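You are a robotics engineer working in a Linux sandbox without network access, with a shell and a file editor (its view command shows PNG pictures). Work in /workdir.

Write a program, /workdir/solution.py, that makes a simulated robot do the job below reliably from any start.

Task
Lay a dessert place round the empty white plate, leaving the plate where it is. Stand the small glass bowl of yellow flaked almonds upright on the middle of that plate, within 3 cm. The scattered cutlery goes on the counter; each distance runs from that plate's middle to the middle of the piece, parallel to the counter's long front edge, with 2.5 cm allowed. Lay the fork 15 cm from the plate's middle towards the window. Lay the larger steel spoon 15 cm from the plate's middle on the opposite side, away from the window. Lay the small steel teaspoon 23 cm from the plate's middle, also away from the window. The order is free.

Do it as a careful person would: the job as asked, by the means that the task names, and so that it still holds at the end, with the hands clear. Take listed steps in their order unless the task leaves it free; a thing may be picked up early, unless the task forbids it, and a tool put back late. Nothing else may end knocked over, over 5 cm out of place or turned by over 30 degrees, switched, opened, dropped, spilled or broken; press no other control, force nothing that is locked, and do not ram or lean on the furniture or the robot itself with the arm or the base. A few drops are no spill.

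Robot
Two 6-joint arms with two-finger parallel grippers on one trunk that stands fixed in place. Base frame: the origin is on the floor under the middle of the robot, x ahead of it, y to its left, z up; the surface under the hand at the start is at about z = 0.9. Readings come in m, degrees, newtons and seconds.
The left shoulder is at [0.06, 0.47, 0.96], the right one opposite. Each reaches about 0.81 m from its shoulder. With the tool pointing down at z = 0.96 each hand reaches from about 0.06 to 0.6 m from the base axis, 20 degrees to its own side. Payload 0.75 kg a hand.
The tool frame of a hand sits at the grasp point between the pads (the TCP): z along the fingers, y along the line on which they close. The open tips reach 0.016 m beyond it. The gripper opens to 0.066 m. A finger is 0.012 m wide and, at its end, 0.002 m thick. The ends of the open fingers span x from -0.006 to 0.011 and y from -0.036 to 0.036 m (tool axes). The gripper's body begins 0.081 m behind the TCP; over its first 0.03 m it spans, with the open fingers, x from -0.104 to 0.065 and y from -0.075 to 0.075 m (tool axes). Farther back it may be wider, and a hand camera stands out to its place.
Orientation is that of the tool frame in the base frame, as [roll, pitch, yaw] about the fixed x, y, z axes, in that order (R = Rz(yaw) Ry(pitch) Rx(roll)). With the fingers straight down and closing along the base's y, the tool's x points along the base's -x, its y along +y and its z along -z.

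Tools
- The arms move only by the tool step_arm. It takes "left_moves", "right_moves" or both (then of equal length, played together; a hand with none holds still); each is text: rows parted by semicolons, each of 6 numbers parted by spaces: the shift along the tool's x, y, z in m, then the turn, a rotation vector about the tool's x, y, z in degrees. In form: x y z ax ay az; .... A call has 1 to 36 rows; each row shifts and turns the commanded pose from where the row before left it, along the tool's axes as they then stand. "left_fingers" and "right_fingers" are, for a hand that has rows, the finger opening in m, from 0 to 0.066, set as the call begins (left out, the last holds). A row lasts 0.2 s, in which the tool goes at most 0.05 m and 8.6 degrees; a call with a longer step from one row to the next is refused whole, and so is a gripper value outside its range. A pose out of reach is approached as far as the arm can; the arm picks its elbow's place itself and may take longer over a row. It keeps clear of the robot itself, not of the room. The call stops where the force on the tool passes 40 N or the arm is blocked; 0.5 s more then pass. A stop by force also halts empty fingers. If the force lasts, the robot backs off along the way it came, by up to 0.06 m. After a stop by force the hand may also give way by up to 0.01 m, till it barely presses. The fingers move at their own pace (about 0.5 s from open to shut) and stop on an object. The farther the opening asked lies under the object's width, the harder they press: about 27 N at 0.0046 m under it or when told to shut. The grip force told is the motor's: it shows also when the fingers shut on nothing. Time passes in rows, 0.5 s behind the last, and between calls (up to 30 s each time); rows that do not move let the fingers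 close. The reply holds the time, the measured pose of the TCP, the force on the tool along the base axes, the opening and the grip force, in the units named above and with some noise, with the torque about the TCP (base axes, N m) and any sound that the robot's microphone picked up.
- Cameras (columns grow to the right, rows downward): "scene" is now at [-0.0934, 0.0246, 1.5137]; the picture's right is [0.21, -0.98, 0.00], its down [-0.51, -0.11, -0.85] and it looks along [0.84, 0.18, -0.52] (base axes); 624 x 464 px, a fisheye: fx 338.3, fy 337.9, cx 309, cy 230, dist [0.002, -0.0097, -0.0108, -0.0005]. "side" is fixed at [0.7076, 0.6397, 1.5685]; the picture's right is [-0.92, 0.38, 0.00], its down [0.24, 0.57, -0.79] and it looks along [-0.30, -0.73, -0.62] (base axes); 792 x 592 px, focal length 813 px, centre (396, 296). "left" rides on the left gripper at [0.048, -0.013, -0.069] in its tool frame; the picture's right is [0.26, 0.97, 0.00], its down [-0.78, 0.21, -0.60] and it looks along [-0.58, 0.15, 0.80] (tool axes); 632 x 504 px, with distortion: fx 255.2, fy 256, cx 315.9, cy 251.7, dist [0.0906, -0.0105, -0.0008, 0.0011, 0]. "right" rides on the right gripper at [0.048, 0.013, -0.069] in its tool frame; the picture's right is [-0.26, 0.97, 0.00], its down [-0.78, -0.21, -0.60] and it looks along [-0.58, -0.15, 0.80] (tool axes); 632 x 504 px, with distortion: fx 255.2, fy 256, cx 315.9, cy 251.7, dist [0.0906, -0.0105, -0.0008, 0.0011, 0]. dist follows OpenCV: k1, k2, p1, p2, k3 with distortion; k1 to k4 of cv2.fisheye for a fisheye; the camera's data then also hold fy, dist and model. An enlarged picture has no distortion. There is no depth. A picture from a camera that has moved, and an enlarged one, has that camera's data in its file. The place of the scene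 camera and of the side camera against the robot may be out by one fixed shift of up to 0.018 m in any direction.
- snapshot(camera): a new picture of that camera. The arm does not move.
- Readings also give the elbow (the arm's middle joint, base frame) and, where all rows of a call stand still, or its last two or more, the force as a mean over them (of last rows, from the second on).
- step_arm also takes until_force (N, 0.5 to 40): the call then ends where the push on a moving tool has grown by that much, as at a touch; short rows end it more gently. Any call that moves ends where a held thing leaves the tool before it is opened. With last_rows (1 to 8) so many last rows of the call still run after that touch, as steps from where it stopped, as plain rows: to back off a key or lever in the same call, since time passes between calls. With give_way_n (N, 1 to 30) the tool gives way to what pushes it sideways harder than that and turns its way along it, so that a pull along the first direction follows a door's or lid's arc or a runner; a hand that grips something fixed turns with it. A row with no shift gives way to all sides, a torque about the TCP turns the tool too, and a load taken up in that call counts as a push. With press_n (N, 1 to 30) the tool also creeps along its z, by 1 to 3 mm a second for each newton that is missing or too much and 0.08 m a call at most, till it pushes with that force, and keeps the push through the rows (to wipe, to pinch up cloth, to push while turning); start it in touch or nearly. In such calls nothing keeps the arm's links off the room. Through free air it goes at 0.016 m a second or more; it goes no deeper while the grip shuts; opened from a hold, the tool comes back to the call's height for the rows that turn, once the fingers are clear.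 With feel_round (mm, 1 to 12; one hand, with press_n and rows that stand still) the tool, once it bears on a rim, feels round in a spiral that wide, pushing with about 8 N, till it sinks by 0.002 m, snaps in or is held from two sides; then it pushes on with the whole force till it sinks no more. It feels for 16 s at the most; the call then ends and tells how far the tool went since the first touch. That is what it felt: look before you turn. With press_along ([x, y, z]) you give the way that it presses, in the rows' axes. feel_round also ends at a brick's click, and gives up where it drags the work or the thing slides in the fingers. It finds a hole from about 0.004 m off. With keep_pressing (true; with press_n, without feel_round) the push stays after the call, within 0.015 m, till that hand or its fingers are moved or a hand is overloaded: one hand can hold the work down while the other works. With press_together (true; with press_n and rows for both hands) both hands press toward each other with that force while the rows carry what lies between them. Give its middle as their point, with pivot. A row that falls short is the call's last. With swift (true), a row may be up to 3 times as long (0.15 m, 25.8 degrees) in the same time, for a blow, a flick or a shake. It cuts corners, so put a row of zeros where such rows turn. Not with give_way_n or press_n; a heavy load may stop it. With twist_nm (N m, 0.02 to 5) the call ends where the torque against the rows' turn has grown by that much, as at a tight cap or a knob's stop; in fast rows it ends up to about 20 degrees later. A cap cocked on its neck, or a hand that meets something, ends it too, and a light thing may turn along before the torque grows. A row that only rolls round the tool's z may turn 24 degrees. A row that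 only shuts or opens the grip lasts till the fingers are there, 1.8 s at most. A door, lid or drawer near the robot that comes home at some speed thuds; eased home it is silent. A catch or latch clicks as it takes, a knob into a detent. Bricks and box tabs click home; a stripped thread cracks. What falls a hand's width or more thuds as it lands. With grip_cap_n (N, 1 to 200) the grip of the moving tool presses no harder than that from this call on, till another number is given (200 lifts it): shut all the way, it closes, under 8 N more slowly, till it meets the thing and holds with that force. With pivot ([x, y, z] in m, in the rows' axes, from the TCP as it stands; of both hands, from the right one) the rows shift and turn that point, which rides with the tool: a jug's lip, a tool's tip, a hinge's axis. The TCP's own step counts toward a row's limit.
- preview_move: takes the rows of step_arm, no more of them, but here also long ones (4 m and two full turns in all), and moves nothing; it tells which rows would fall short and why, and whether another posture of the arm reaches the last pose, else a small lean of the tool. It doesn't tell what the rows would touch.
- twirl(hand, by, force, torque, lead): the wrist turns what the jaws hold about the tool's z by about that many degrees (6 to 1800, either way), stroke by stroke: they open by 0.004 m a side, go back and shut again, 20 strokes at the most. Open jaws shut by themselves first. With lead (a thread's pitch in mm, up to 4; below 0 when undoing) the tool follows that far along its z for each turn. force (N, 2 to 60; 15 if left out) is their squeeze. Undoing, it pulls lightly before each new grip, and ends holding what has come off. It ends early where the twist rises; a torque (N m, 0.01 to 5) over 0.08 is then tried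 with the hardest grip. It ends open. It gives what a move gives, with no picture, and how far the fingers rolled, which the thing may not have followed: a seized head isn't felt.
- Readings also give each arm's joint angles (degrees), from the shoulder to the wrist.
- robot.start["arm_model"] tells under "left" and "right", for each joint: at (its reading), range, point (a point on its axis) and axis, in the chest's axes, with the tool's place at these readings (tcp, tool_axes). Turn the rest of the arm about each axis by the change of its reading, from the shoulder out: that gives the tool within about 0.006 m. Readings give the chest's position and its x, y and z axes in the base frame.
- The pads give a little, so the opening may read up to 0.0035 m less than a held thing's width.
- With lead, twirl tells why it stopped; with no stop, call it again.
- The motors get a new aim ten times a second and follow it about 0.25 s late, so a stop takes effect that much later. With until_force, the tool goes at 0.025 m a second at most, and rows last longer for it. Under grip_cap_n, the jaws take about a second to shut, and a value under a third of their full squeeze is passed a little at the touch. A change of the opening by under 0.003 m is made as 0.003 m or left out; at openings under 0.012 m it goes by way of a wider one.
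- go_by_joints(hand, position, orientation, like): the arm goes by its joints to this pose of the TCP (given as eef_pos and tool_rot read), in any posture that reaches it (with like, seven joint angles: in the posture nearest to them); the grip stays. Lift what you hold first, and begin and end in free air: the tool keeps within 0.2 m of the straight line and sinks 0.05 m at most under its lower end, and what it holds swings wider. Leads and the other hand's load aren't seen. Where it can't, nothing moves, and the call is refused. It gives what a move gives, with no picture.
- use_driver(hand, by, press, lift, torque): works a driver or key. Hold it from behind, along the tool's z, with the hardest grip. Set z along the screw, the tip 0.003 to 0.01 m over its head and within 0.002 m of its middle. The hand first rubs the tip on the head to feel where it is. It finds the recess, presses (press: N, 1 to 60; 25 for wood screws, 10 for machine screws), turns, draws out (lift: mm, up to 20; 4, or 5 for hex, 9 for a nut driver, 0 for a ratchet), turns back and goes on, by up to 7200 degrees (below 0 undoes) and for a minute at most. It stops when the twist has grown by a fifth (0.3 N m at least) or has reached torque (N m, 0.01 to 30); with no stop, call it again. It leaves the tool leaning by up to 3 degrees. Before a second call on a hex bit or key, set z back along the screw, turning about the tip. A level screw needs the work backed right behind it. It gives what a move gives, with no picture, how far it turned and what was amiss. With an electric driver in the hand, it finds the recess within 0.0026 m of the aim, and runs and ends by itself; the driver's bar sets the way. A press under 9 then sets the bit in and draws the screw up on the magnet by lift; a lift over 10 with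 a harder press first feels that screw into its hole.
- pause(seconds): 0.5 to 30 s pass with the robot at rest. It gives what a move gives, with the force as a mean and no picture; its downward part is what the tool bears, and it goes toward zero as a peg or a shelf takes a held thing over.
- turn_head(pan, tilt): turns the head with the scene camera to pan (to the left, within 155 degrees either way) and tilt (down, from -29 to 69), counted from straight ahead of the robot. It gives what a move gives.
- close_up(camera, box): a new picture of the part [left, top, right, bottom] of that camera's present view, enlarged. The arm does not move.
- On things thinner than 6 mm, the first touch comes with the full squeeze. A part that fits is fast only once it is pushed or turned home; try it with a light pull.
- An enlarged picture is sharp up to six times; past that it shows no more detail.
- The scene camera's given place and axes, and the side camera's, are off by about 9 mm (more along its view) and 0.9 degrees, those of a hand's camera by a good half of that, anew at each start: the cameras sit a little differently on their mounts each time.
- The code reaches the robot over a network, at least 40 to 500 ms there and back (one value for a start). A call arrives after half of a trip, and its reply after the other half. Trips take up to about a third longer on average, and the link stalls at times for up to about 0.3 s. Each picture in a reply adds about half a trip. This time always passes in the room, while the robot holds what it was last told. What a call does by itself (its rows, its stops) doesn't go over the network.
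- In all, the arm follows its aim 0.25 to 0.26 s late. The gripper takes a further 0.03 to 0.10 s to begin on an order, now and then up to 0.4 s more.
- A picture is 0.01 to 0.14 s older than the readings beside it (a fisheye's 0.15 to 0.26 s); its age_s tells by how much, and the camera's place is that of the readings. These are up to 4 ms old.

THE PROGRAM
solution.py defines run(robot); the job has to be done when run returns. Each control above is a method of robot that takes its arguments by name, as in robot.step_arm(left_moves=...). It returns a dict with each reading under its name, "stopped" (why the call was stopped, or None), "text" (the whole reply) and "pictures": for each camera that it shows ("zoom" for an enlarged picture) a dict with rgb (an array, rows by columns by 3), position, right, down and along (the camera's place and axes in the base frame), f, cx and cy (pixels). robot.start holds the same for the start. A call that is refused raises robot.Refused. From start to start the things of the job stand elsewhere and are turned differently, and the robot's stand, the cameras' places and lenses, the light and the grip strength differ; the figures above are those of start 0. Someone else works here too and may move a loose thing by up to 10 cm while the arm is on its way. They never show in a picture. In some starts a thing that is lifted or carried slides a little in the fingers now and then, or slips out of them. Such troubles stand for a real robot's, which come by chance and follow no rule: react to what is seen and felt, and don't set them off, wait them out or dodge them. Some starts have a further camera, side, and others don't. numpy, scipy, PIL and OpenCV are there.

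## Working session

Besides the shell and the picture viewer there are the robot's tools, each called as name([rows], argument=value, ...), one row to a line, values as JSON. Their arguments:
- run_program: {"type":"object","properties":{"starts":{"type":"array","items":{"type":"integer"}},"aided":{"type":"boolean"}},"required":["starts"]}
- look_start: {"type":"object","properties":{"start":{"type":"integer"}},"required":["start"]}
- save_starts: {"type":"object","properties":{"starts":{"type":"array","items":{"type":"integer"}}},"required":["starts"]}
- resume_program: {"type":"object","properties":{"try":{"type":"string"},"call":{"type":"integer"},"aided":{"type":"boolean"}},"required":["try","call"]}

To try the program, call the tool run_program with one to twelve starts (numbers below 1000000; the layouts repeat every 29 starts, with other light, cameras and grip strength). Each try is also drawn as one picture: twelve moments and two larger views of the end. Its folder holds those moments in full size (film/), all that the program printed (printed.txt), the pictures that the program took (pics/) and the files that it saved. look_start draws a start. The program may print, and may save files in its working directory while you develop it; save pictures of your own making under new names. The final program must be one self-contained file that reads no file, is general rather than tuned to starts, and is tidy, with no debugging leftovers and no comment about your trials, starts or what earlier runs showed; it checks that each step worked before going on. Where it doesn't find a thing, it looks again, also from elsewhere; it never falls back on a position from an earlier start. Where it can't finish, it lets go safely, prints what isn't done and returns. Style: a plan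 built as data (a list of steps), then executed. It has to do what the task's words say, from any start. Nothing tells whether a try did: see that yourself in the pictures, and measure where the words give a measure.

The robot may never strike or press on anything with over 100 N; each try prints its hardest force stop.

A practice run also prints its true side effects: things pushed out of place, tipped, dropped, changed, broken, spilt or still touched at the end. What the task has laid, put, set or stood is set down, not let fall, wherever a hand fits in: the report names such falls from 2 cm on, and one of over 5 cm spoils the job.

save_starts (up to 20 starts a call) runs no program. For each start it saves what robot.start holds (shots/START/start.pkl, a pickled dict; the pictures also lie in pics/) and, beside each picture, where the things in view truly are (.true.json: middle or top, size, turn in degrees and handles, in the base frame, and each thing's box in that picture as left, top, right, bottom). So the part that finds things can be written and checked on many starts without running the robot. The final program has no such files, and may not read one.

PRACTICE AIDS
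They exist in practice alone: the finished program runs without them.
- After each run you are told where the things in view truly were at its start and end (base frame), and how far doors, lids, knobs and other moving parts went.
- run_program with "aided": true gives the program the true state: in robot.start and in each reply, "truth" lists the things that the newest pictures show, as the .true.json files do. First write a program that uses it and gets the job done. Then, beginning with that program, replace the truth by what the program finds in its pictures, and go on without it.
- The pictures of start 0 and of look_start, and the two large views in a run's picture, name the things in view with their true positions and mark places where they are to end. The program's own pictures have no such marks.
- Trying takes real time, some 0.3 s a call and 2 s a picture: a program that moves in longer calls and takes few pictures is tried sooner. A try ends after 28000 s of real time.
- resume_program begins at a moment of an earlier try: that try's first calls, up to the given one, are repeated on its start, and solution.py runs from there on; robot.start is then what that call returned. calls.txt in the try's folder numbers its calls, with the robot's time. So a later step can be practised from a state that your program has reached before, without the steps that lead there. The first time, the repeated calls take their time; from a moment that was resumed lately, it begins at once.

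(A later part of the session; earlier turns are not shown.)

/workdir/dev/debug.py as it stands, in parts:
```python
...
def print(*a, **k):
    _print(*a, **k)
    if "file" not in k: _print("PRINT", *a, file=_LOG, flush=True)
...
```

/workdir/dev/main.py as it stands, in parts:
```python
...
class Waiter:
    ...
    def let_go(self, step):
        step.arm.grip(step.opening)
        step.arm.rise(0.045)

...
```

```bash
cd /workdir; grep -v "^   MOUNT" runs/016_start36/log.txt | cut -c1-230 | sed -n 1,140p
```

```text
t5 l n15 follow<go<park<photograph aim [ 280.  440. 1160.] lag [ 1.5  2.5 -1.5] rotlag [-1.   0.5 -0. ] true [ 281.5  442.5 1158.5] rot [ -1.1   0.1 -35. ] w66.0 g0 F[ 5.2 -1.8  1.3] 
t8 r n11 follow<go<park<photograph aim [ 280. -470. 1160.] lag [ 3.1  1.  -8.1] rotlag [-0.9  1.1 -0.2] true [ 283.1 -469.  1151.9] rot [-0.6  1.3 24.8] w66.0 g0 F[ 1.8 -1.5 -9.7] 
SURVEY {'plate': [547.0, 39.0, 900.0, 0], 'bowl': [695.0, -308.0, 900.0, 0], 'fork': [277.0, -57.0, 900.0, -75], 'spoon': [418.0, -178.0, 900.0, 70], 'teaspoon': [446.0, -359.0, 900.0, -30]}
PRINT bowl: right hand, to x 0.547, y 0.039
t28 r n13 follow<go<close_in<take aim [ 561.5 -256.4 1075.8] lag [-3.  -3.9 -7.7] rotlag [-1.4  0.9 -0.3] true [ 558.5 -260.3 1068.1] rot [-16.4 -39.3  37.2] w66.0 g0 F[-15.8 -10.4  -4.9] 
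   LOOK #3 close_in<take<transfer<execute n71 shift [-0.8  3.3  4. ] turn [ 4.8 -1.1  0.9] true [ 557.7 -257.  1072.1]  0.4s
t31 r n6 follow<go<close_in<take aim [ 608.3 -256.9 1026.8] lag [-3.3  0.6 -7.3] rotlag [-1.4  0.7  0.2] true [ 604.2 -253.  1023.5] rot [-15.9 -39.8  36.8] w66.0 g0 F[-18.   -9.3  -3.6] 
   LOOK #4 close_in<take<transfer<execute n52 shift [-0.8  3.4  3.7] turn [ 4.6 -0.9  0.7] true [ 604.2 -252.9 1023.2]  0.4s
   NEAR bowl (array([-0.8,  0.2,  0. ]), 0.0, 'rock', 0)
t32 r n3 follow<go<close_in<take aim [ 631.2 -262.5 1000.5] lag [-2.8  0.7 -6.6] rotlag [-1.4  0.7  0.3] true [ 627.6 -258.4  997.6] rot [-16.  -39.5  36.4] w66.0 g0 F[-15.3  -7.2  -0.8] 
   LOOK #5 close_in<take<transfer<execute n45 shift [-0.7  2.9  3.2] turn [ 4.6 -1.   0.5] true [ 627.7 -258.9  997.1]  0.3s
   NEAR bowl (array([0.2, 0.2, 0. ]), 0.0, 'rock', 0)
t34 r n3 follow<go<close_in<take aim [ 647.4 -262.7  981.7] lag [-3.5 -0.  -5.9] rotlag [-1.3  0.5 -0.2] true [ 643.2 -259.8  979. ] rot [-16.2 -39.6  35.9] w40.0 g0 F[-21.   -9.9  -1.7] 
   LOOK #6 close_in<take<transfer<execute n37 shift [-0.4  2.8  3.6] turn [ 4.6 -1.1  0.5] true [ 643.5 -259.9  979.4]  0.3s
   NEAR bowl (array([ 3.2, -0.8,  0. ]), 0.0, 'rock', 0)
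t36 r n4 follow<go<take<transfer aim [ 668.5 -263.6  961.2] lag [-4.1 -1.2 -7.5] rotlag [-1.5  0.5 -0.3] true [ 664.  -262.   957.3] rot [-16.2 -39.4  36.3] w40.0 g0 F[-23.4 -10.3  -0.9] 
t37 r n2 follow<go<settle<take aim [ 678.4 -262.9  952.5] lag [-3.8 -0.5 -6.8] rotlag [-1.2  0.7  0.2] true [ 674.2 -260.6  949.3] rot [-15.6 -39.4  36.7] w40.0 g0 F[-23.7  -8.9  -1.7] 
t38 r n3 grip<take<transfer<execute aim [ 678.4 -262.9  952.5] lag [-2.7 -0.  -8.9] rotlag [-1.1  1.   0.2] true [ 675.3 -260.1  947.2] rot [-15.4 -39.2  36.8] w3.6 g33 F[-14.6  -6.7  -1. ] 
   TAKEN bowl error [-0.9  0.9  1.9] dz -1.3 rot [-0.7 -0.  -0.2] w3.6
t39 r n3 nudge<rise<transfer<execute aim [ 678.4 -262.9  984.5] lag [ -1.5  -1.7 -40.1] rotlag [-2.5  3.2 -0.1] true [ 676.5 -261.8  948. ] rot [-16.  -39.5  36.5] w3.6 g34 F[ 3.2 -0.3 -8.7] 
t40 r n3 nudge<rise<transfer<execute aim [ 678.4 -262.9 1015.7] lag [ -0.2  -0.8 -42.4] rotlag [-2.3  3.5 -0.1] true [ 677.8 -260.9  976.9] rot [-15.8 -41.9  35.9] w3.6 g32 F[ -1.4  -1.9 -10.7] 
t42 r n2 follow<carry<transfer<execute aim [ 676.1 -259.  1015.7] lag [  0.3  -1.5 -40.6] rotlag [-2.4  3.3 -0.2] true [ 676.  -257.7  978.7] rot [-15.7 -41.9  36.5] w3.6 g33 F[ 6.5  1.8 -8.8] 
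t42 r n2 follow<carry<transfer<execute aim [ 669.  -247.4 1014.1] lag [  1.5  -1.1 -35.6] rotlag [-2.2  2.5 -0.6] true [ 670.1 -245.7  982.1] rot [-15.1 -42.2  38.2] w3.6 g33 F[27.3 14.1 -1. ] 
t43 r n2 follow<carry<transfer<execute aim [ 657.7 -231.  1009.3] lag [  1.9  -1.8 -35.8] rotlag [-2.1  2.5 -0.7] true [ 659.2 -230.   977.1] rot [-13.6 -40.8  42. ] w3.6 g33 F[22.6 10.7 -3. ] 
t44 r n2 follow<carry<transfer<execute aim [ 644.3 -208.6 1009.7] lag [  2.2  -1.7 -36. ] rotlag [-2.2  2.4 -0.4] true [ 646.1 -207.5  977.3] rot [-12.2 -40.2  46.6] w3.6 g33 F[26.4 13.8 -2.2] 
t45 r n2 follow<carry<transfer<execute aim [ 628.6 -183.1 1010.3] lag [  1.9  -2.6 -39.3] rotlag [-2.5  2.7 -0.4] true [ 630.1 -182.9  974.6] rot [-10.6 -39.2  51.5] w9.6 g4 F[10.5  5.1 -8.3] 
t46 r n2 follow<carry<transfer<execute aim [ 612.  -154.1 1013.9] lag [  0.5  -1.4 -40.3] rotlag [-2.9  2.4 -0.4] true [ 612.1 -152.7  977.2] rot [ -8.7 -39.4  56.9] w3.6 g33 F[10.5  6.3 -7.1] 
t47 r n2 follow<carry<transfer<execute aim [ 595.5 -125.4 1018.9] lag [  0.5  -2.5 -38.5] rotlag [-2.7  2.5 -0.6] true [ 595.6 -125.1  984. ] rot [ -5.9 -39.3  62.4] w3.4 g33 F[ -3.5  -3.  -10.8] 
t48 r n2 follow<carry<transfer<execute aim [ 577.3  -94.  1019.2] lag [  1.   -2.7 -29.9] rotlag [-2.3  2.  -0.5] true [577.9 -93.9 992.9] rot [ -3.6 -40.5  68.4] w3.4 g33 F[-9.  -8.9 -7.5] 
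t49 r n2 follow<carry<transfer<execute aim [ 558.8  -63.9 1011.1] lag [  0.9  -4.5 -16.4] rotlag [-2.   0.8 -0.5] true [559.3 -65.6 998.3] rot [ -2.  -41.8  74.1] w3.4 g33 F[-19.5 -17.   -7.7] 
t50 r n2 follow<carry<transfer<execute aim [542.  -34.  997.8] lag [ -1.   -5.2 -15.2] rotlag [-2.1  0.8 -0.3] true [540.6 -36.4 986.2] rot [  0.6 -41.7  79.7] w3.4 g33 F[-21.5 -19.8  -5.1] 
t51 r n2 follow<carry<transfer<execute aim [528.6  -7.7 996.7] lag [ -1.4  -5.9 -16.4] rotlag [-2.4  0.7 -0.4] true [526.8 -10.8 983.9] rot [  2.3 -42.9  84.1] w3.4 g33 F[-20.2 -21.2  -6.3] 
t52 r n2 follow<carry<transfer<execute aim [516.   14.7 997.5] lag [ -0.6  -5.  -17.6] rotlag [-2.2  0.7 -0.4] true [515.   12.5 983.5] rot [  4.3 -44.5  88. ] w3.4 g32 F[-20.8 -21.6  -5.9] 
t53 r n2 follow<carry<transfer<execute aim [505.   30.6 998.3] lag [ -0.9  -4.9 -17.3] rotlag [-2.1  0.6 -0.2] true [503.7  28.5 984.6] rot [  5.5 -45.8  91.1] w3.4 g33 F[-20.8 -22.6  -5.9] 
t54 r n2 follow<carry<transfer<execute aim [498.8  41.4 997.3] lag [  0.7  -3.9 -16.7] rotlag [-2.1  0.7 -0.5] true [499.1  40.3 984.2] rot [  6.3 -46.4  92.5] w3.4 g33 F[-22.5 -25.9  -9.4] 
t55 r n2 follow<carry<transfer<execute aim [494.9  44.3 996.3] lag [  1.3  -2.4 -16.1] rotlag [-2.   0.4 -0.4] true [495.8  44.7 983.8] rot [  6.5 -47.1  93.7] w3.4 g33 F[7.2 7.9 6. ] 
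   PLATESHIFT [-0.8 -0.7  0. ]
   LOOK #7 put<transfer<execute<lay_place n37 shift [-0.9  2.2 12.7] turn [ 5.   0.1 -0.8] true [495.3  44.1 992.9]  0.3s
t56 r n1 nudge<sink_to_touch<put<transfer aim [494.4  43.5 993.3] lag [  0.8  -2.2 -20. ] rotlag [-2.1  0.6 -0.4] true [494.3  43.5 986. ] rot [  7.3 -46.1  92.1] w3.4 g33 F[10.5 10.8  5.4] 
t57 r n1 nudge<sink_to_touch<put<transfer aim [494.5  43.  990.3] lag [  0.2  -2.3 -21.7] rotlag [-2.3  0.7 -0.3] true [493.8  42.9 981.3] rot [  7.4 -45.9  92.3] w3.4 g33 F[10.2 12.3  4.7] 
t58 r n1 nudge<sink_to_touch<put<transfer aim [494.8  42.8 987.3] lag [ -0.3  -2.  -21.1] rotlag [-2.3  0.6 -0.3] true [493.6  43.  978.9] rot [  7.4 -46.   92.3] w3.4 g33 F[ 9.6 11.4  4.7] 
t59 r n1 nudge<sink_to_touch<put<transfer aim [495.2  42.5 984.3] lag [ -0.7  -1.7 -20.8] rotlag [-2.2  0.6 -0.2] true [493.6  43.  976.2] rot [  7.3 -46.1  92.4] w3.4 g34 F[10.3 11.4  4.9] 
t60 r n1 nudge<sink_to_touch<put<transfer aim [495.6  42.3 981.3] lag [ -1.3  -1.9 -20.5] rotlag [-2.2  0.6 -0.2] true [493.4  42.6 973.5] rot [  7.3 -46.1  92.4] w3.4 g33 F[ 8.7 10.7  3.1] 
t60 r n1 nudge<sink_to_touch<put<transfer aim [496.1  42.2 978.3] lag [ -1.5  -1.5 -19. ] rotlag [-2.1  0.5 -0.1] true [493.7  42.9 972. ] rot [  7.4 -46.2  92.4] w3.4 g33 F[ 8.3 10.1  5.7] 
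t61 r n1 nudge<sink_to_touch<put<transfer aim [496.5  42.  975.3] lag [ -1.7  -1.3 -16.6] rotlag [-2.   0.4 -0.2] true [493.9  42.9 971.4] rot [  7.4 -46.4  92.3] w3.4 g33 F[7.6 9.1 5.9] 
t62 r n1 nudge<sink_to_touch<put<transfer aim [496.7  41.8 972.3] lag [ -1.4  -0.8 -15. ] rotlag [-1.8  0.3 -0.1] true [494.4  43.2 970. ] rot [  7.4 -46.6  92.4] w3.4 g33 F[4.5 5.6 5.4] 
t62 r n1 nudge<sink_to_touch<put<transfer aim [496.7  41.4 969.3] lag [ -1.1  -0.8 -14.2] rotlag [-1.8  0.3 -0.1] true [494.7  42.8 967.8] rot [  7.4 -46.6  92.4] w3.4 g33 F[5.9 7.5 5.2] 
t63 r n1 nudge<sink_to_touch<put<transfer aim [496.6  41.2 966.3] lag [ -1.5  -1.4 -15.4] rotlag [-2.   0.4 -0.1] true [494.2  42.  963.6] rot [  7.4 -46.5  92.4] w3.4 g33 F[6.1 8.4 4.7] 
t64 r n1 nudge<sink_to_touch<put<transfer aim [496.7  41.5 963.3] lag [ -1.   -1.4 -12.8] rotlag [-1.7  0.2 -0.1] true [494.8  42.3 963.2] rot [  7.4 -46.8  92.3] w3.4 g33 F[5.  5.4 6. ] 
t65 r n1 nudge<sink_to_touch<put<transfer aim [496.5  41.5 960.3] lag [ -0.8  -1.6 -12.5] rotlag [-1.7  0.1 -0.2] true [494.8  42.1 960.5] rot [  7.4 -46.8  92.2] w3.4 g33 F[5.1 5.8 5.6] 
t66 r n1 nudge<sink_to_touch<put<transfer aim [496.3  41.7 957.3] lag [ -1.   -2.4 -12.8] rotlag [-1.7  0.2 -0.2] true [494.4  41.5 957.2] rot [  7.4 -46.8  92.2] w3.4 g33 F[4.4 5.9 5.4] 
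t66 r n1 nudge<sink_to_touch<put<transfer aim [496.3  42.2 954.3] lag [ -0.4  -2.5 -10.6] rotlag [-1.7  0.1 -0.2] true [495.   41.9 956.4] rot [  7.3 -46.9  92.2] w3.4 g32 F[0.8 1.3 5.4] 
t67 r n1 nudge<sink_to_touch<put<transfer aim [496.   42.5 951.3] lag [ 0.5 -1.9 -7.9] rotlag [-1.4 -0.1 -0.3] true [495.6  42.8 956.1] rot [  7.3 -47.3  92.1] w3.4 g32 F[5.7 5.3 9. ] 
t68 r n1 nudge<sink_to_touch<put<transfer aim [496.   42.5 948.3] lag [ 0.9 -1.2 -6.8] rotlag [-1.2 -0.5  0. ] true [496.   43.5 954.2] rot [  7.2 -47.8  92.3] w3.1 g33 F[10.1 13.5 11.1] 
t68 r n1 nudge<sink_to_touch<put<transfer aim [496.   42.5 945.3] lag [ 1.3 -0.8 -4. ] rotlag [-0.9 -0.7 -0. ] true [496.4  43.9 954. ] rot [  7.2 -48.2  92.2] w3.1 g33 F[ 9.1 10.3 10.8] 
t69 r n1 nudge<sink_to_touch<put<transfer aim [496.   42.5 942.3] lag [ 1.5 -0.5 -0.9] rotlag [-0.9 -0.9  0.1] true [496.6  44.2 954.1] rot [  7.2 -48.4  92.3] w3.1 g33 F[ 4.9  6.1 11. ] 
t70 r n1 nudge<sink_to_touch<put<transfer aim [496.   42.5 939.3] lag [ 1.8 -0.   1.6] rotlag [-0.6 -1.1  0.2] true [496.9  44.7 953.6] rot [  7.2 -48.7  92.3] w3.1 g33 F[ 6.9  8.2 12.4] 
t71 r n1 nudge<sink_to_touch<put<transfer aim [496.   42.5 944.3] lag [ 1.2  0.1 -3.9] rotlag [-0.7 -1.1  0.2] true [496.3  44.8 953.1] rot [  7.2 -48.6  92.3] w3.4 g33 F[-11.5 -13.4   1.3] 
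t72 r n3 grip<let_go<transfer<execute aim [496.   42.5 944.3] lag [ 0.3 -0.2 -7.7] rotlag [-1.  -0.5  0.3] true [495.4  44.5 949.3] rot [  7.5 -48.   92.5] w40.3 g0 F[-3.9 -2.9  3.7] 
t74 r n4 nudge<rise<let_go<transfer aim [496.   42.5 989.3] lag [ -0.1  -1.1 -43.8] rotlag [-3.6  1.6  0.3] true [495.   43.6 958.2] rot [  7.4 -48.5  92.4] w40.3 g0 F[ 7.4  9.8 -4.9] 
t75 r n4 nudge<rise<let_go<transfer aim [ 496.    42.5 1025.4] lag [  0.2  -0.  -45.9] rotlag [-3.9  2.   0.4] true [495.3  44.7 992.2] rot [  7.6 -51.4  91.9] w40.3 g0 F[-1.2 -0.3 -9.4] 
t77 r n6 nudge<rise<park<photograph aim [ 496.    42.5 1085.9] lag [  2.7   2.3 -45.2] rotlag [-4.   2.   0.1] true [ 498.7   44.8 1040.7] rot [  4.2 -53.2  93.4] w40.3 g0 F[ 6.3  6.1 -5.1] 
t81 r n21 follow<go<park<photograph aim [ 277.3 -472.3 1205.2] lag [ 4.2  4.1 -7.2] rotlag [-1.   1.2  0.3] true [ 281.5 -468.2 1198. ] rot [-2.7 -2.6 24.7] w66.0 g0 F[  0.5   1.6 -10.1] 
t96 r n2 follow<go<park<find_places aim [ 275.8 -474.1 1167.2] lag [ 3.9  0.3 -1.4] rotlag [-1.   0.9 -0.1] true [ 279.7 -473.8 1165.8] rot [-0.1 -0.3 24.6] w66.0 g0 F[12.   0.8 11.3] 
SURVEY {'plate': [546.0, 39.0, 900.0, 0], 'bowl': [562.0, 51.0, 907.0, 0], 'fork': [277.0, -57.0, 900.0, -75], 'spoon': [418.0, -178.0, 900.0, 70], 'teaspoon': [446.0, -359.0, 900.0, -30]}
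PRINT bowl: left hand, to x 0.546, y 0.039
t100 l n16 follow<go<close_in<take aim [ 459.8   96.6 1102.2] lag [-0.1  4.9  3.3] rotlag [-0.4  0.4  0.3] true [ 459.7  101.5 1105.5] rot [  5.4 -27.9 -99.8] w66.0 g0 F[-16.1  16.3 -12. ] 
   LOOK #8 close_in<take<transfer<execute n87 shift [2.8 0.7 3.7] turn [ 2.5 -2.2 -0.1] true [ 462.5  102.2 1109.2]  0.8s
t102 l n6 follow<go<close_in<take aim [ 477.1   77.7 1038.8] lag [-0.7  1.3  9.3] rotlag [-0.6 -0.5 -0.1] true [ 479.2   79.7 1051.8] rot [   5.5  -27.9 -101. ] w66.0 g0 F[ 3.9 -4.7  8.1] 
   LOOK #9 close_in<take<transfer<execute n83 shift [ 2.2 -0.2  2. ] turn [ 2.5 -2.3 -0.6] true [ 478.6   78.8 1050.1]  0.8s
   NEAR bowl (array([1.2, 0.3, 0. ]), 0.0, 'rock', 0)
t105 l n4 follow<go<close_in<take aim [ 490.5   73.1 1002.7] lag [-0.6 -0.4  7.6] rotlag [-0.5 -0.4 -0.3] true [ 492.1   72.5 1012.3] rot [   5.   -26.9 -100.7] w66.0 g0 F[-3.2  2.4  2.8] 
   LOOK #10 close_in<take<transfer<execute n76 shift [ 1.7 -0.7  1.7] turn [ 2.5 -2.3 -0.9] true [ 491.6   72.  1012. ]  0.5s
   NEAR bowl (array([-1.8,  0.3,  0. ]), 0.0, 'rock', 0)
t106 l n2 follow<go<close_in<take aim [496.8  68.9 981.8] lag [-0.3 -0.3  8.8] rotlag [-0.9 -0.2 -0.3] true [498.2  67.9 992.3] rot [   4.6  -27.3 -100.5] w40.0 g0 F[ 4.7 -3.5  7.9] 
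   LOOK #11 close_in<take<transfer<execute n48 shift [ 1.2 -1.1  1.2] turn [ 2.6 -2.3 -1. ] true [497.7  67.5 991.8]  0.5s
   NEAR bowl (array([0.2, 0.3, 0. ]), 0.0, 'rock', 0)
t108 l n4 follow<go<take<transfer aim [505.2  62.5 957.4] lag [-1.7  1.9  2.1] rotlag [-0.1  0.7  0. ] true [504.7  63.3 960.7] rot [   4.8  -25.7 -100.3] w40.0 g0 F[-17.4  17.   -4.3] 
t109 l n2 follow<go<settle<take aim [511.1  56.6 951.3] lag [-1.8  2.6  2.4] rotlag [0.  0.6 0. ] true [510.5  58.1 954.9] rot [   5.1  -27.  -100.6] w40.0 g0 F[-17.4  15.9  -3.2] 
t110 l n3 grip<take<transfer<execute aim [511.1  56.6 951.3] lag [-0.4  1.6  2.4] rotlag [-0.2  0.2  0. ] true [511.9  57.1 954.9] rot [   5.3  -27.4 -100.6] w3.1 g33 F[-12.6  11.6   0.1] 
   TAKEN bowl error [0.  1.4 0.2] dz 0.3 rot [-0.4 -0.   0.1] w3.1
t112 l n3 nudge<rise<transfer<execute aim [511.1  56.6 983.3] lag [ -0.6   1.5 -27.5] rotlag [1.7 2.5 0. ] true [511.7  57.  957. ] rot [   5.2  -27.5 -100.6] w3.1 g33 F[-1.8  2.3 -7.8] 
t113 l n3 nudge<rise<transfer<execute aim [ 511.1   56.6 1013.2] lag [ -0.5   0.8 -27. ] rotlag [ 1.6  2.4 -0. ] true [511.8  56.3 987.4] rot [   5.5  -30.8 -100.3] w3.1 g33 F[ 1.8 -1.8 -7.8] 
t114 l n2 follow<carry<transfer<execute aim [ 493.8   45.3 1008.2] lag [ 1.2  2.2 -6.8] rotlag [0.4 0.9 0. ] true [ 496.2   46.4 1002.6] rot [  5.6 -29.2 -99.9] w3.9 g33 F[-11.1  11.2 -12. ] 
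   PLATESHIFT [ 0.2 -0.7  0. ]
   LOOK #12 put<transfer<execute<lay_place FAILED shift [ 1.2 -1.1  1.2] turn [ 2.6 -2.3 -1. ] true [ 496.2   46.4 1002.6]  0.8s
t116 l n1 nudge<sink_to_touch<put<transfer aim [ 493.1   44.2 1005.2] lag [ 0.9  1.9 -3.2] rotlag [0.3 1.  0. ] true [ 495.2   45.  1003.2] rot [  5.5 -29.3 -99.8] w3.1 g33 F[ 3.3 -1.7  0.5] 
t117 l n1 nudge<sink_to_touch<put<transfer aim [ 492.9   43.9 1002.2] lag [ 1.4  1.2 -2.3] rotlag [ 0.1  0.7 -0. ] true [ 495.5   44.  1001.1] rot [  5.6 -29.6 -99.8] w2.9 g33 F[11.9 -9.7  5.5] 
t117 l n1 nudge<sink_to_touch<put<transfer aim [492.6  44.  999.2] lag [ 1.6  0.8 -1.7] rotlag [ 0.1  0.7 -0. ] true [495.4  43.7 998.7] rot [  5.6 -29.6 -99.8] w2.9 g33 F[10.6 -8.8  5.6] 
t118 l n1 nudge<sink_to_touch<put<transfer aim [492.3  44.3 996.2] lag [ 1.8  0.8 -1.8] rotlag [ 0.1  0.7 -0. ] true [495.3  44.  995.6] rot [  5.6 -29.6 -99.8] w2.9 g32 F[ 10.8 -10.2   5.6] 
t119 l n1 nudge<sink_to_touch<put<transfer aim [492.   44.4 993.2] lag [ 1.6  0.8 -4.9] rotlag [0.3 0.9 0. ] true [494.8  44.1 989.5] rot [  5.6 -29.3 -99.8] w2.9 g33 F[ 12.9 -11.6   4.4] 
t120 l n1 nudge<sink_to_touch<put<transfer aim [492.   44.5 990.2] lag [ 1.3  0.7 -4.9] rotlag [0.3 0.9 0. ] true [494.5  44.1 986.5] rot [  5.6 -29.3 -99.8] w2.9 g33 F[ 13.1 -12.5   4.7] 
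t120 l n1 nudge<sink_to_touch<put<transfer aim [492.2  44.6 987.2] lag [ 0.7  0.8 -5.6] rotlag [0.4 0.9 0. ] true [494.1  44.3 982.8] rot [  5.6 -29.2 -99.9] w2.9 g33 F[ 13.4 -11.9   4.9] 
t121 l n1 nudge<sink_to_touch<put<transfer aim [492.5  44.6 984.2] lag [ 0.9  0.6 -4. ] rotlag [0.2 0.8 0.1] true [494.6  44.1 981.4] rot [  5.7 -29.4 -99.8] w2.9 g33 F[ 11.2 -11.7   4.8] 
t122 l n1 nudge<sink_to_touch<put<transfer aim [492.6  44.7 981.2] lag [ 0.9  0.2 -3. ] rotlag [ 0.1  0.7 -0. ] true [494.7  43.8 979.4] rot [  5.6 -29.6 -99.8] w2.9 g33 F[10.4 -9.2  5.9] 
t123 l n1 nudge<sink_to_touch<put<transfer aim [492.7  44.9 978.2] lag [ 0.3  0.5 -4.6] rotlag [0.3 0.9 0. ] true [494.2  44.3 974.8] rot [  5.6 -29.3 -99.8] w2.9 g33 F[ 12.  -10.3   5.4] 
t123 l n1 nudge<sink_to_touch<put<transfer aim [493.   44.9 975.2] lag [-0.1  0.5 -3.6] rotlag [0.2 0.8 0.1] true [494.1  44.3 972.8] rot [  5.7 -29.4 -99.8] w2.9 g33 F[ 10.8 -11.4   3.7] 
t124 l n1 nudge<sink_to_touch<put<transfer aim [493.3  44.9 972.2] lag [-0.2  0.5 -2. ] rotlag [ 0.1  0.7 -0. ] true [494.3  44.3 971.4] rot [  5.6 -29.6 -99.8] w2.9 g33 F[ 10.2 -10.    4.2] 
t125 l n1 nudge<sink_to_touch<put<transfer aim [493.6  44.8 969.2] lag [-0.5  0.5 -1.2] rotlag [0.1 0.6 0. ] true [494.3  44.2 969.2] rot [  5.7 -29.7 -99.8] w2.9 g33 F[  8.5 -10.4   4.7] 
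t126 l n1 nudge<sink_to_touch<put<transfer aim [493.8  44.9 966.2] lag [-0.6  0.3 -0.2] rotlag [-0.   0.5  0. ] true [494.4  44.1 967.2] rot [  5.7 -29.8 -99.8] w2.9 g33 F[ 7.8 -9.3  5. ] 
t126 l n1 nudge<sink_to_touch<put<transfer aim [494.   45.  963.2] lag [-0.7  0.1  0.6] rotlag [-0.   0.4  0.1] true [494.5  44.  965. ] rot [  5.7 -29.9 -99.7] w2.9 g33 F[ 8.  -8.6  4.7] 
t127 l n1 nudge<sink_to_touch<put<transfer aim [494.2  45.1 960.2] lag [-0.6 -0.   1.6] rotlag [-0.1  0.5  0.1] true [494.8  44.  963. ] rot [  5.6 -30.  -99.7] w2.9 g33 F[ 6.7 -8.5  6. ] 
t128 l n1 nudge<sink_to_touch<put<transfer aim [494.2  45.2 957.2] lag [-0.4 -0.3  3.6] rotlag [-0.3  0.3  0.1] true [495.   43.8 962. ] rot [  5.7 -30.2 -99.7] w2.9 g33 F[ 5.7 -6.5  6.2] 
t129 l n1 nudge<sink_to_touch<put<transfer aim [494.1  45.5 954.2] lag [ 0.  -0.7  4. ] rotlag [-0.4  0.2  0. ] true [495.3  43.7 959.4] rot [  5.6 -30.4 -99.7] w2.9 g34 F[ 4.2 -5.9  6.1] 
t129 l n1 nudge<sink_to_touch<put<transfer aim [493.8  45.8 951.2] lag [ 0.3 -1.1  5.4] rotlag [-0.4  0.   0.1] true [495.3  43.6 957.8] rot [  5.8 -30.6 -99.6] w2.9 g33 F[ 5.6 -5.8  7.2] 
t130 l n1 nudge<sink_to_touch<put<transfer aim [493.6  46.1 948.2] lag [ 1.5 -2.   7.6] rotlag [-0.7 -0.2 -0. ] true [496.3  43.  957. ] rot [  5.8 -31.  -99.7] w2.9 g33 F[ 11.3 -12.6  11.3] 
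t131 l n1 nudge<sink_to_touch<put<transfer aim [493.6  46.1 945.2] lag [ 1.8 -2.3  9.9] rotlag [-0.9 -0.5 -0. ] true [496.6  42.7 956.3] rot [  5.9 -31.4 -99.7] w2.9 g33 F[ 11.9 -12.8  14.4] 
t132 l n1 nudge<sink_to_touch<put<transfer aim [493.6  46.1 950.2] lag [ 1.3 -2.1  4.7] rotlag [-0.8 -0.5 -0.2] true [496.1  42.9 956.1] rot [  5.9 -31.3 -99.8] w3.1 g33 F[-7.7  7.1 -1.6] 
t133 l n3 grip<let_go<transfer<execute aim [493.6  46.1 950.2] lag [ 0.3 -1.3  3.2] rotlag [-0.6 -0.1 -0.1] true [495.1  43.7 954.6] rot [  5.8 -30.8 -99.8] w40.0 g0 F[-1.5  1.1  0.6] 
t134 l n4 nudge<rise<let_go<transfer aim [493.6  46.1 995.2] lag [ -0.7   0.3 -20.9] rotlag [ 1.2  2.  -0.1] true [494.1  45.3 975.5] rot [  5.7 -32.5 -99.6] w40.0 g0 F[-1.7  0.2 -9.6] 
t136 l n3 nudge<rise<let_go<transfer aim [ 493.6   46.1 1019.3] lag [  0.6   0.9 -21.6] rotlag [1.5 1.8 0.1] true [495.4  45.9 998.9] rot [  6.3 -35.  -99.1] w40.0 g0 F[-2.3  2.3 -8.9] 
t137 l n4 nudge<rise<park<photograph aim [ 493.6   46.1 1061.6] lag [  1.4  -0.8 -22.2] rotlag [ 1.2  1.8 -0.1] true [ 495.    45.3 1039.4] rot [  3.1 -40.  -96.5] w40.0 g0 F[-1.8  1.4 -8. ] 
t141 l n17 follow<go<park<photograph aim [ 278.6  440.8 1182.2] lag [ 2.5  0.7 -4.6] rotlag [-1.3  0.4 -0.2] true [ 281.1  441.5 1177.6] rot [  0.2  -1.6 -35.4] w66.0 g0 F[ 5.3 -1.5 -2. ] 
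SURVEY {'plate': [546.0, 39.0, 900.0, 0], 'bowl': [556.0, 30.0, 907.0, 0], 'fork': [277.0, -57.0, 900.0, -75], 'spoon': [418.0, -178.0, 900.0, 70], 'teaspoon': [447.0, -359.0, 900.0, -30]}
PRINT fork: left hand, to x 0.545, y 0.189
t156 l n17 follow<go<close_in<take aim [ 264.1  -20.7 1079.5] lag [2.  2.4 4.7] rotlag [-0.1 -0.2  0.4] true [ 266.1  -18.3 1084.2] rot [ -5.1  -9.2 -73.9] w66.0 g0 F[-11.8  28.3 -16.6] 
   LOOK #13 close_in<take<transfer<execute n167 shift [ 3.4 -1.9  3. ] turn [ 0.8 -2.8  0.4] true [ 269.5  -20.2 1087.2]  0.5s
t158 l n7 follow<go<close_in<take aim [ 263.9  -30.6 1008.2] lag [  0.1  -1.3 -13.2] rotlag [1.5 0.2 0.3] true [267.4 -33.8 998. ] rot [ -5.4  -7.1 -74.6] w66.0 g0 F[ 12.  -28.1   5.8] 
   LOOK #14 close_in<take<transfer<execute n141 shift [ 3.2 -2.2  1.6] turn [ 0.9 -3.  -0.7] true [267.2 -34.1 996.6]  0.5s
   NEAR fork (array([0.5, 0.1, 0. ]), 0.0, 'rock', 0)
t160 l n2 follow<go<close_in<take aim [268.1 -32.3 993. ] lag [ -0.1  -1.3 -12.1] rotlag [ 1.6  0.3 -0.1] true [271.2 -35.8 982.5] rot [ -6.5  -8.5 -75. ] w66.0 g0 F[ 11.6 -27.7   4.7] 
   LOOK #15 close_in<take<transfer<execute n137 shift [ 2.6 -2.6  1.5] turn [ 1.  -3.  -0.9] true [270.6 -36.2 982.4]  0.5s
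   NEAR fork (array([0., 0., 0.]), 0.0, 'rock', 0)
t162 l n3 follow<go<close_in<take aim [271.8 -42.8 963. ] lag [1.7 0.2 9.9] rotlag [-0.5 -0.6 -0.3] true [276.1 -45.2 974.4] rot [ -7.8 -10.6 -74.8] w34.1 g0 F[ 1.6 -1.7  5.9] 
   LOOK #16 close_in<take<transfer<execute n90 shift [ 2.5 -2.8  1.5] turn [ 0.9 -3.  -1.1] true [276.  -45.4 974.4]  0.5s
   NEAR fork (array([0., 0., 0.]), 0.0, 'rock', 0)
t164 l n6 follow<go<settle<take aim [270.2 -44.1 920. ] lag [ 1.9 -0.2  7. ] rotlag [-0.6 -0.5 -0.2] true [274.6 -47.1 928.5] rot [ -6.6  -8.6 -74.2] w34.1 g0 F[-3.5 10.2 -0.6] 
t165 l n1 nudge<sink_to_touch<take<transfer aim [270.1 -43.9 917. ] lag [ 1.6 -0.8  9.6] rotlag [-0.6 -0.5 -0.2] true [274.2 -47.5 928.1] rot [ -6.6  -8.6 -74.2] w34.1 g0 F[ 3.6 -5.   7. ] 
t166 l n1 nudge<sink_to_touch<take<transfer aim [270.2 -43.5 914. ] lag [ 1.6 -1.1  9.1] rotlag [-0.7 -0.5 -0.2] true [274.3 -47.4 924.6] rot [ -6.7  -8.7 -74.2] w34.1 g0 F[ 2.7 -5.5  7.3] 
t166 l n1 nudge<sink_to_touch<take<transfer aim [270.2 -43.2 911. ] lag [ 1.8 -1.3  9.8] rotlag [-0.7 -0.5 -0.1] true [274.5 -47.3 922.3] rot [ -6.7  -8.7 -74.1] w34.1 g0 F[ 2.7 -5.3  6.4] 
t167 l n1 nudge<sink_to_touch<take<transfer aim [270.1 -42.9 908. ] lag [ 1.9 -1.6  9.1] rotlag [-0.6 -0.5 -0.1] true [274.5 -47.3 918.6] rot [ -6.6  -8.6 -74.1] w33.8 g0 F[ 2.  -6.   8.6] 
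t168 l n1 nudge<sink_to_touch<take<transfer aim [270.1 -42.9 905. ] lag [ 2.  -1.8 12. ] rotlag [-0.7 -0.6 -0.1] true [274.6 -47.5 918.5] rot [ -6.6  -8.7 -74.2] w34.1 g0 F[  5.9 -13.7  16. ] 
t169 l n1 nudge<sink_to_touch<take<transfer aim [270.1 -42.9 910. ] lag [ 1.9 -1.7  7.1] rotlag [-0.7 -0.6 -0.1] true [274.5 -47.4 918.6] rot [ -6.6  -8.7 -74.2] w34.1 g0 F[-2.7  6.9  4.3] 
t170 l n3 grip<take<transfer<execute aim [270.1 -42.9 910. ] lag [ 1.6 -1.8  7.1] rotlag [-0.7 -0.5 -0.2] true [274.2 -47.5 918.6] rot [ -6.7  -8.7 -74.2] w6.8 g33 F[-3.9  7.1  2.2] 
   TAKEN fork error [-0.9 -0.4 -1.1] dz 1.2 rot [ 0.  -0.2 -0.3] w6.8
t171 l n3 nudge<rise<transfer<execute aim [270.1 -42.9 936. ] lag [  0.9  -0.5 -15.9] rotlag [ 1.6  0.5 -0.2] true [273.5 -46.2 921.6] rot [ -6.8  -8.8 -74.2] w6.8 g33 F[  8.  -18.5  -2.9] 
t172 l n2 nudge<rise<transfer<execute aim [270.1 -42.9 959. ] lag [ -0.1  -0.7 -14.7] rotlag [ 1.5  0.7 -0.2] true [272.5 -46.4 945.8] rot [ -8.4 -10.9 -74.3] w6.8 g32 F[ 10.5 -25.1   3. ] 
t173 l n2 follow<carry<transfer<execute aim [271.7 -36.9 959. ] lag [ -0.9  -1.5 -14. ] rotlag [ 1.5  0.4 -0.2] true [273.3 -41.2 946.5] rot [ -8.  -11.  -72.5] w6.8 g33 F[ 10.6 -25.1   2.8] 
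t174 l n2 follow<carry<transfer<execute aim [276.9 -19.8 958.1] lag [ -1.   -1.8 -12.4] rotlag [ 1.1  0.5 -0.2] true [278.4 -24.4 947.2] rot [ -7.9 -10.6 -67.1] w6.8 g32 F[ 10.8 -22.3   1.4] 
t175 l n2 follow<carry<transfer<execute aim [283.5   4.7 956.5] lag [ -1.2  -1.5 -10.9] rotlag [ 1.1  0.7 -0.5] true [284.8   0.4 947.1] rot [ -6.7  -9.6 -59.7] w6.5 g33 F[ 10.2 -21.5   1.9] 
```

```bash
cd /workdir; cat dev/mont.py; ls runs/016_start36/pics | grep -E "left|right" | grep png | head -20; python3 - <<'E'
import cv2,glob,numpy as np
fs=sorted(glob.glob('/workdir/runs/016_start36/pics/*left.png')+glob.glob('/workdir/runs/016_start36/pics/*right.png'))
print([f.split('/')[-1] for f in fs[:16]])
ims=[cv2.imread(fs[i]) for i in (7,8,9,12,13)]
ims.append(ims[0]*0)
cv2.imwrite('/workdir/dev/v.png',np.vstack([np.hstack(ims[:3]),np.hstack(ims[3:])]))
E
```

```text
import sys,pickle,cv2,numpy as np
def load(run): return pickle.load(open(f'/workdir/runs/{run}/keep.pkl','rb'))
if __name__=='__main__':
    K=load(sys.argv[1]); ids=[int(a) for a in sys.argv[2:]]
    ims={k[1]:k[4]['rgb'] for k in K if k[0]=='look'}
    out=[]
    for i in ids:
        im=(255*(ims[i]/255.)**0.7).astype('uint8')[...,::-1].copy(); cv2.putText(im,str(i),(5,25),0,0.9,(0,255,255),2); out.append(im)
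    n=3 if len(out)>4 else 2
    while len(out)%n: out.append(out[0]*0)
    m=np.vstack([np.hstack(out[i:i+n]) for i in range(0,len(out),n)])
    if n==3: m=cv2.resize(m,None,fx=0.8,fy=0.8,interpolation=cv2.INTER_AREA)
    cv2.imwrite('/workdir/dev/v.png',m)
000_left.png
000_right.png
014_left.png
015_right.png
018_right.png
020_right.png
022_right.png
025_right.png
050_right.png
093_left.png
096_left.png
098_left.png
100_left.png
109_left.png
153_left.png
155_left.png
157_left.png
159_left.png
192_left.png
226_right.png
['000_left.png', '000_right.png', '014_left.png', '015_right.png', '018_right.png', '020_right.png', '022_right.png', '025_right.png', '050_right.png', '093_left.png', '096_left.png', '098_left.png', '100_left.png', '109_left.png', '153_left.png', '155_left.png']
```

View /workdir/dev/v.png

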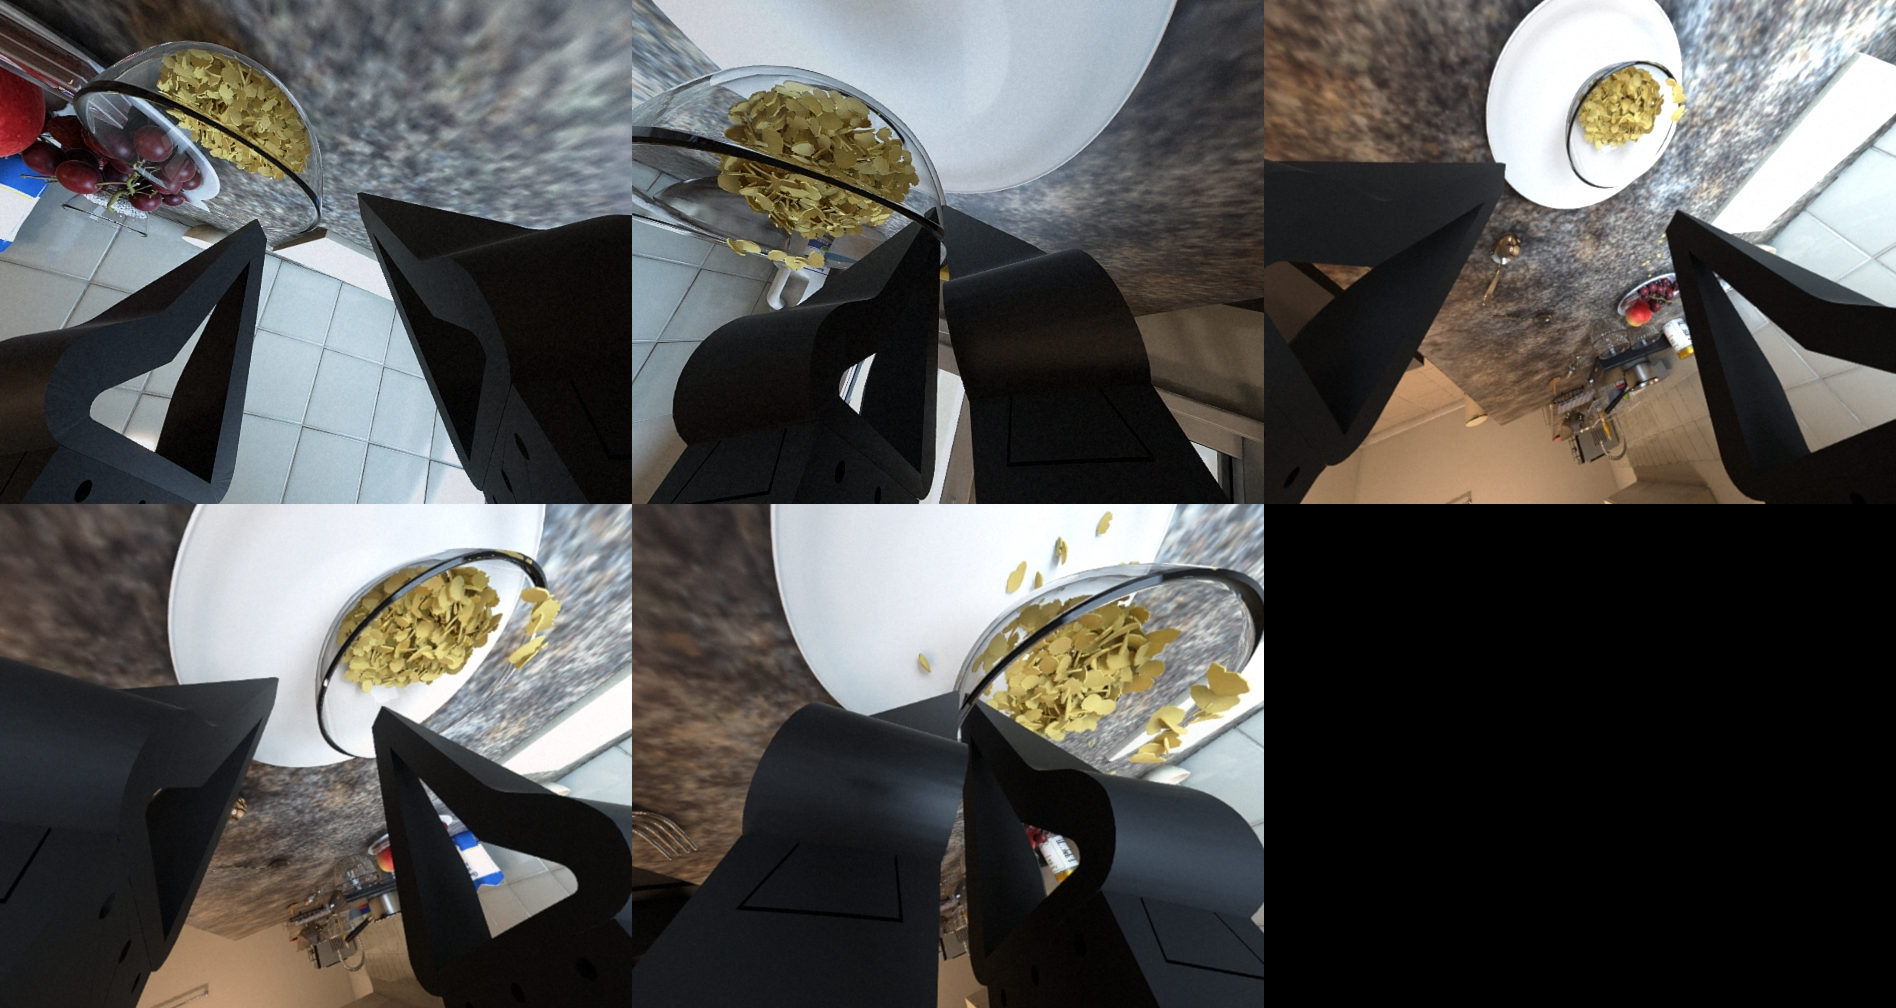

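```bash
cd /workdir; cat > dev/t41.py <<'E'
import glob,re,sys
for d in sorted(glob.glob(f'/workdir/runs/{sys.argv[1]}/log.txt')):
    thing=None; w0=None; out=[]; t0=0
    for l in open(d):
        m=re.match(r'PRINT (\w+): (left|right)',l)
        if m: thing=m[1]; w0=None
        if l.startswith('PRINT setback'): out.append('['+l[15:50].strip()+']')
        m=re.match(r't(\d+) \w n\d+ (\S+) .* w([\d.]+) g(\d+)',l)
        if m:
            t,who,w,g=int(m[1]),m[2],float(m[3]),int(m[4])
            if who.startswith('grip<take'): w0=w; g0=g; t0=t
            elif w0 is not None and ('carry' in who or 'put' in who or who.startswith('nudge<rise<transfer')):
                if abs(w-w0)>1.2 or g<g0-5: out.append(f'{thing}+{t-t0}s w{w0}->{w} g{g}'); w0=w if g>g0-5 else w0
    print(d.split('/')[-2], '; '.join(out))
E
python3 dev/t41.py '01[1-6]*'
```

```text
011_start0 fork+7s w6.8->8.2 g0; fork+7s w6.8->0.0 g21; [the left arm stopped: stopped in ro]
011_start15 
011_start16 [the fork is not where it was]
011_start17 [the bowl is not where it was]; [the bowl is not where it was]; [the bowl is not where it was]; [the bowl is not where it was]; [the bowl is not where it was]; spoon+3s w6.8->8.1 g1; spoon+5s w6.8->0.0 g20; [the right arm stopped: stopped in r]
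011_start24 fork+2s w6.5->7.8 g0; fork+3s w6.5->0.0 g24; [the left arm stopped: stopped in ro]; [the fork is not where it was]
011_start3 [the right arm stopped: stopped in r]
011_start7 
011_start9 
012_start17 teaspoon+8s w5.6->0.0 g18; [the right arm stopped: stopped in r]
012_start29 [the fingers missed the spoon]; [the spoon has rolled on to its edge]; spoon+1s w6.2->1.3 g33
012_start3 [the fingers missed the spoon]; [the spoon has rolled on to its edge]; [the fingers missed the spoon]; spoon+1s w6.3->1.3 g29; [the fingers missed the spoon]; [the spoon has rolled on to its edge]
012_start30 [the left arm stopped: stopped in ro]; [the left arm stopped: stopped in ro]; [the left arm stopped: stopped in ro]; [the left arm stopped: stopped in ro]; [the left arm stopped: stopped in ro]; [the bowl is not where it was]; [the left arm stopped: stopped in ro]; [the left arm stopped: stopped in ro]; [the left arm stopped: stopped in ro]; [the left arm stopped: stopped in ro]; [the left arm stopped: stopped in ro]; [the left arm stopped: stopped in ro]
012_start31 [the left arm stopped: stopped in ro]
012_start41 [the right arm stopped: stopped in r]; [the fork is not where it was]; teaspoon+2s w5.5->6.9 g0; teaspoon+3s w5.5->0.0 g25; [the right arm stopped: stopped in r]
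012_start43 [the right arm stopped: stopped in r]
012_start9 
015_start29 
015_start3 
015_start30 
015_start31 
015_start33 
015_start41 
015_start43 
015_start48 [the fork is not where it was]; teaspoon+9s w5.4->0.0 g20; [the right arm stopped: stopped in r]
016_start32 
016_start34 [the spoon is not where it was]
016_start35 [the fork is not where it was]; spoon+1s w6.8->1.1 g33
016_start36 bowl+7s w3.6->9.6 g4
016_start37 
016_start38 
016_start39 
016_start40 
016_start42 [the fork is not where it was]
016_start44 
016_start46 
016_start47 
```

```bash
cd /workdir; cat > dev/t42.py <<'E'
import glob,re,sys,ast,numpy as np
for d in sorted(glob.glob(f'/workdir/runs/{sys.argv[1]}/log.txt')):
    thing=None; out=[]
    for l in open(d):
        m=re.match(r'PRINT (\w+): (left|right) hand, to x ([-\d.]+), y ([-\d.]+)',l)
        if m: thing=m[1]; side=m[2]; goal=1000*np.array([float(m[3]),float(m[4])]); fix=None; rot=''
        if l.startswith('PRINT setback'): thing=None
        m=re.match(r'\s+LOOK #\d+ put\S+ (\S+)',l)
        if m: fix=m[1]
        m=re.match(r't\d+ \w n\d+ grip<let_go.* rot \[(.*?)\]',l)
        if m: rot=np.array(m[1].split(),float).round().astype(int)
        if l.startswith('SURVEY') and thing==(sys.argv[2] if len(sys.argv)>2 else 'bowl'):
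            p=ast.literal_eval(l[7:])
            if thing in p:
                e=np.array(p[thing][:2])-goal
                out.append(f'{side[0]} {"P" if p[thing][2]>903 else "c"} {fix} e{e.round().astype(int)}={np.hypot(*e):.0f} r{rot}')
            thing=None
    print(d.split('/')[-2], ' | '.join(out))
E
python3 dev/t42.py '01[1-6]*'
```

```text
011_start0 r c FAILED e[1 6]=6 r[ -2 -36  72] | l P FAILED e[7 0]=7 r[ 16 -20 -88]
011_start15 r c FAILED e[9 3]=9 r[ -4 -34  72] | l P n38 e[ 3 -7]=8 r[-27 -32 -12]
011_start16 r P n28 e[10  6]=12 r[ 10 -47 102]
011_start17 r c n26 e[ 4 10]=11 r[ 34 -30  10] | l P FAILED e[1 3]=3 r[-18 -17  32]
011_start24 r P FAILED e[5 5]=7 r[ 19 -16 -22]
011_start3 r c n27 e[13  2]=13 r[ -2 -46  74] | l P FAILED e[-1 -3]=3 r[-16   1 -10]
011_start7 r P n40 e[8 7]=11 r[ 10 -44  92]
011_start9 r P n44 e[-1  4]=4 r[ 25 -34  -8]
012_start17 r c FAILED e[-4  3]=5 r[ 21 -49 122] | l P FAILED e[7 1]=7 r[-17 -17  32]
012_start29 r c n37 e[8 6]=10 r[ -2 -36  72] | l P FAILED e[ 2 -2]=3 r[-16  -3  19]
012_start3 r c n29 e[10  3]=10 r[  0 -48  74] | l P FAILED e[-5 -6]=8 r[ 15  -7 -39]
012_start30 r c n31 e[6 7]=9 r[ 24 -20  14] | r c n25 e[1 0]=1 r[16  0 20] | r c FAILED e[2 2]=3 r[-14 -11  60]
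012_start31 r c n56 e[3 9]=9 r[  3 -50  74]
012_start41 r c n33 e[6 6]=8 r[  4 -44  73] | l P FAILED e[-5 -4]=6 r[ 15  -8 -39]
012_start43 r c FAILED e[-9  4]=10 r[24 -5 37] | l P FAILED e[-4 -2]=4 r[-16  -4  21]
012_start9 r P FAILED e[-5  0]=5 r[  7 -47  94]
015_start29 r c n28 e[6 7]=9 r[ 28 -21  24] | l P FAILED e[ 2 -4]=4 r[ 12 -15 -99]
015_start3 r c n55 e[3 2]=4 r[  4 -50  84] | l P FAILED e[-3 -4]=5 r[-16   1  -9]
015_start30 r c n63 e[ 5 10]=11 r[  8 -40  72] | l P FAILED e[1 5]=5 r[ 12 -14 -99]
015_start31 r c FAILED e[11  5]=12 r[  2 -46  84] | l P FAILED e[ 0 -6]=6 r[  1 -35 -83]
015_start33 r c n41 e[3 1]=3 r[-10 -26  71] | l P FAILED e[10  0]=10 r[-14 -15  22]
015_start41 r c n33 e[8 7]=11 r[  5 -44  73] | l P FAILED e[-5 -3]=6 r[ 16  -6 -39]
015_start43 r c n22 e[7 4]=8 r[  0 -36  83] | l P FAILED e[-2  4]=4 r[ 12 -14 -98]
015_start48 r c n73 e[1 3]=3 r[ 16 -45 102] | l P FAILED e[ 4 -7]=8 r[   5  -28 -101]
016_start32 
016_start34 r c n27 e[2 7]=7 r[ 28 -20  26] | l P n27 e[1 1]=1 r[ 15  -9 -69]
016_start35 r c n25 e[10 -4]=11 r[-27  -3  66] | l P n43 e[ 7 -9]=11 r[ -5 -43 -63]
016_start36 r P n37 e[15 12]=19 r[  8 -48  92] | l P FAILED e[10 -9]=13 r[   6  -31 -100]
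016_start37 r c n72 e[5 3]=6 r[  8 -37  72] | l P FAILED e[5 1]=5 r[  14  -20 -109]
016_start38 r c FAILED e[15 -1]=15 r[-17 -16  79] | l P FAILED e[ 3 -4]=5 r[  13  -22 -118]
016_start39 r P FAILED e[ 8 10]=13 r[  6 -48  94]
016_start40 
016_start42 r c n26 e[-1  7]=7 r[26 -7 38] | l P n31 e[0 1]=1 r[ 12 -12 -79]
016_start44 r c n46 e[0 6]=6 r[ 26 -21  18] | l P n58 e[  3 -10]=10 r[-27 -31 -12]
016_start46 r c n24 e[ 8 -1]=8 r[-17 -16  79] | l P FAILED e[14 -2]=14 r[  1 -35 -82]
016_start47 r P n31 e[ 9 13]=16 r[  8 -43  94]
```

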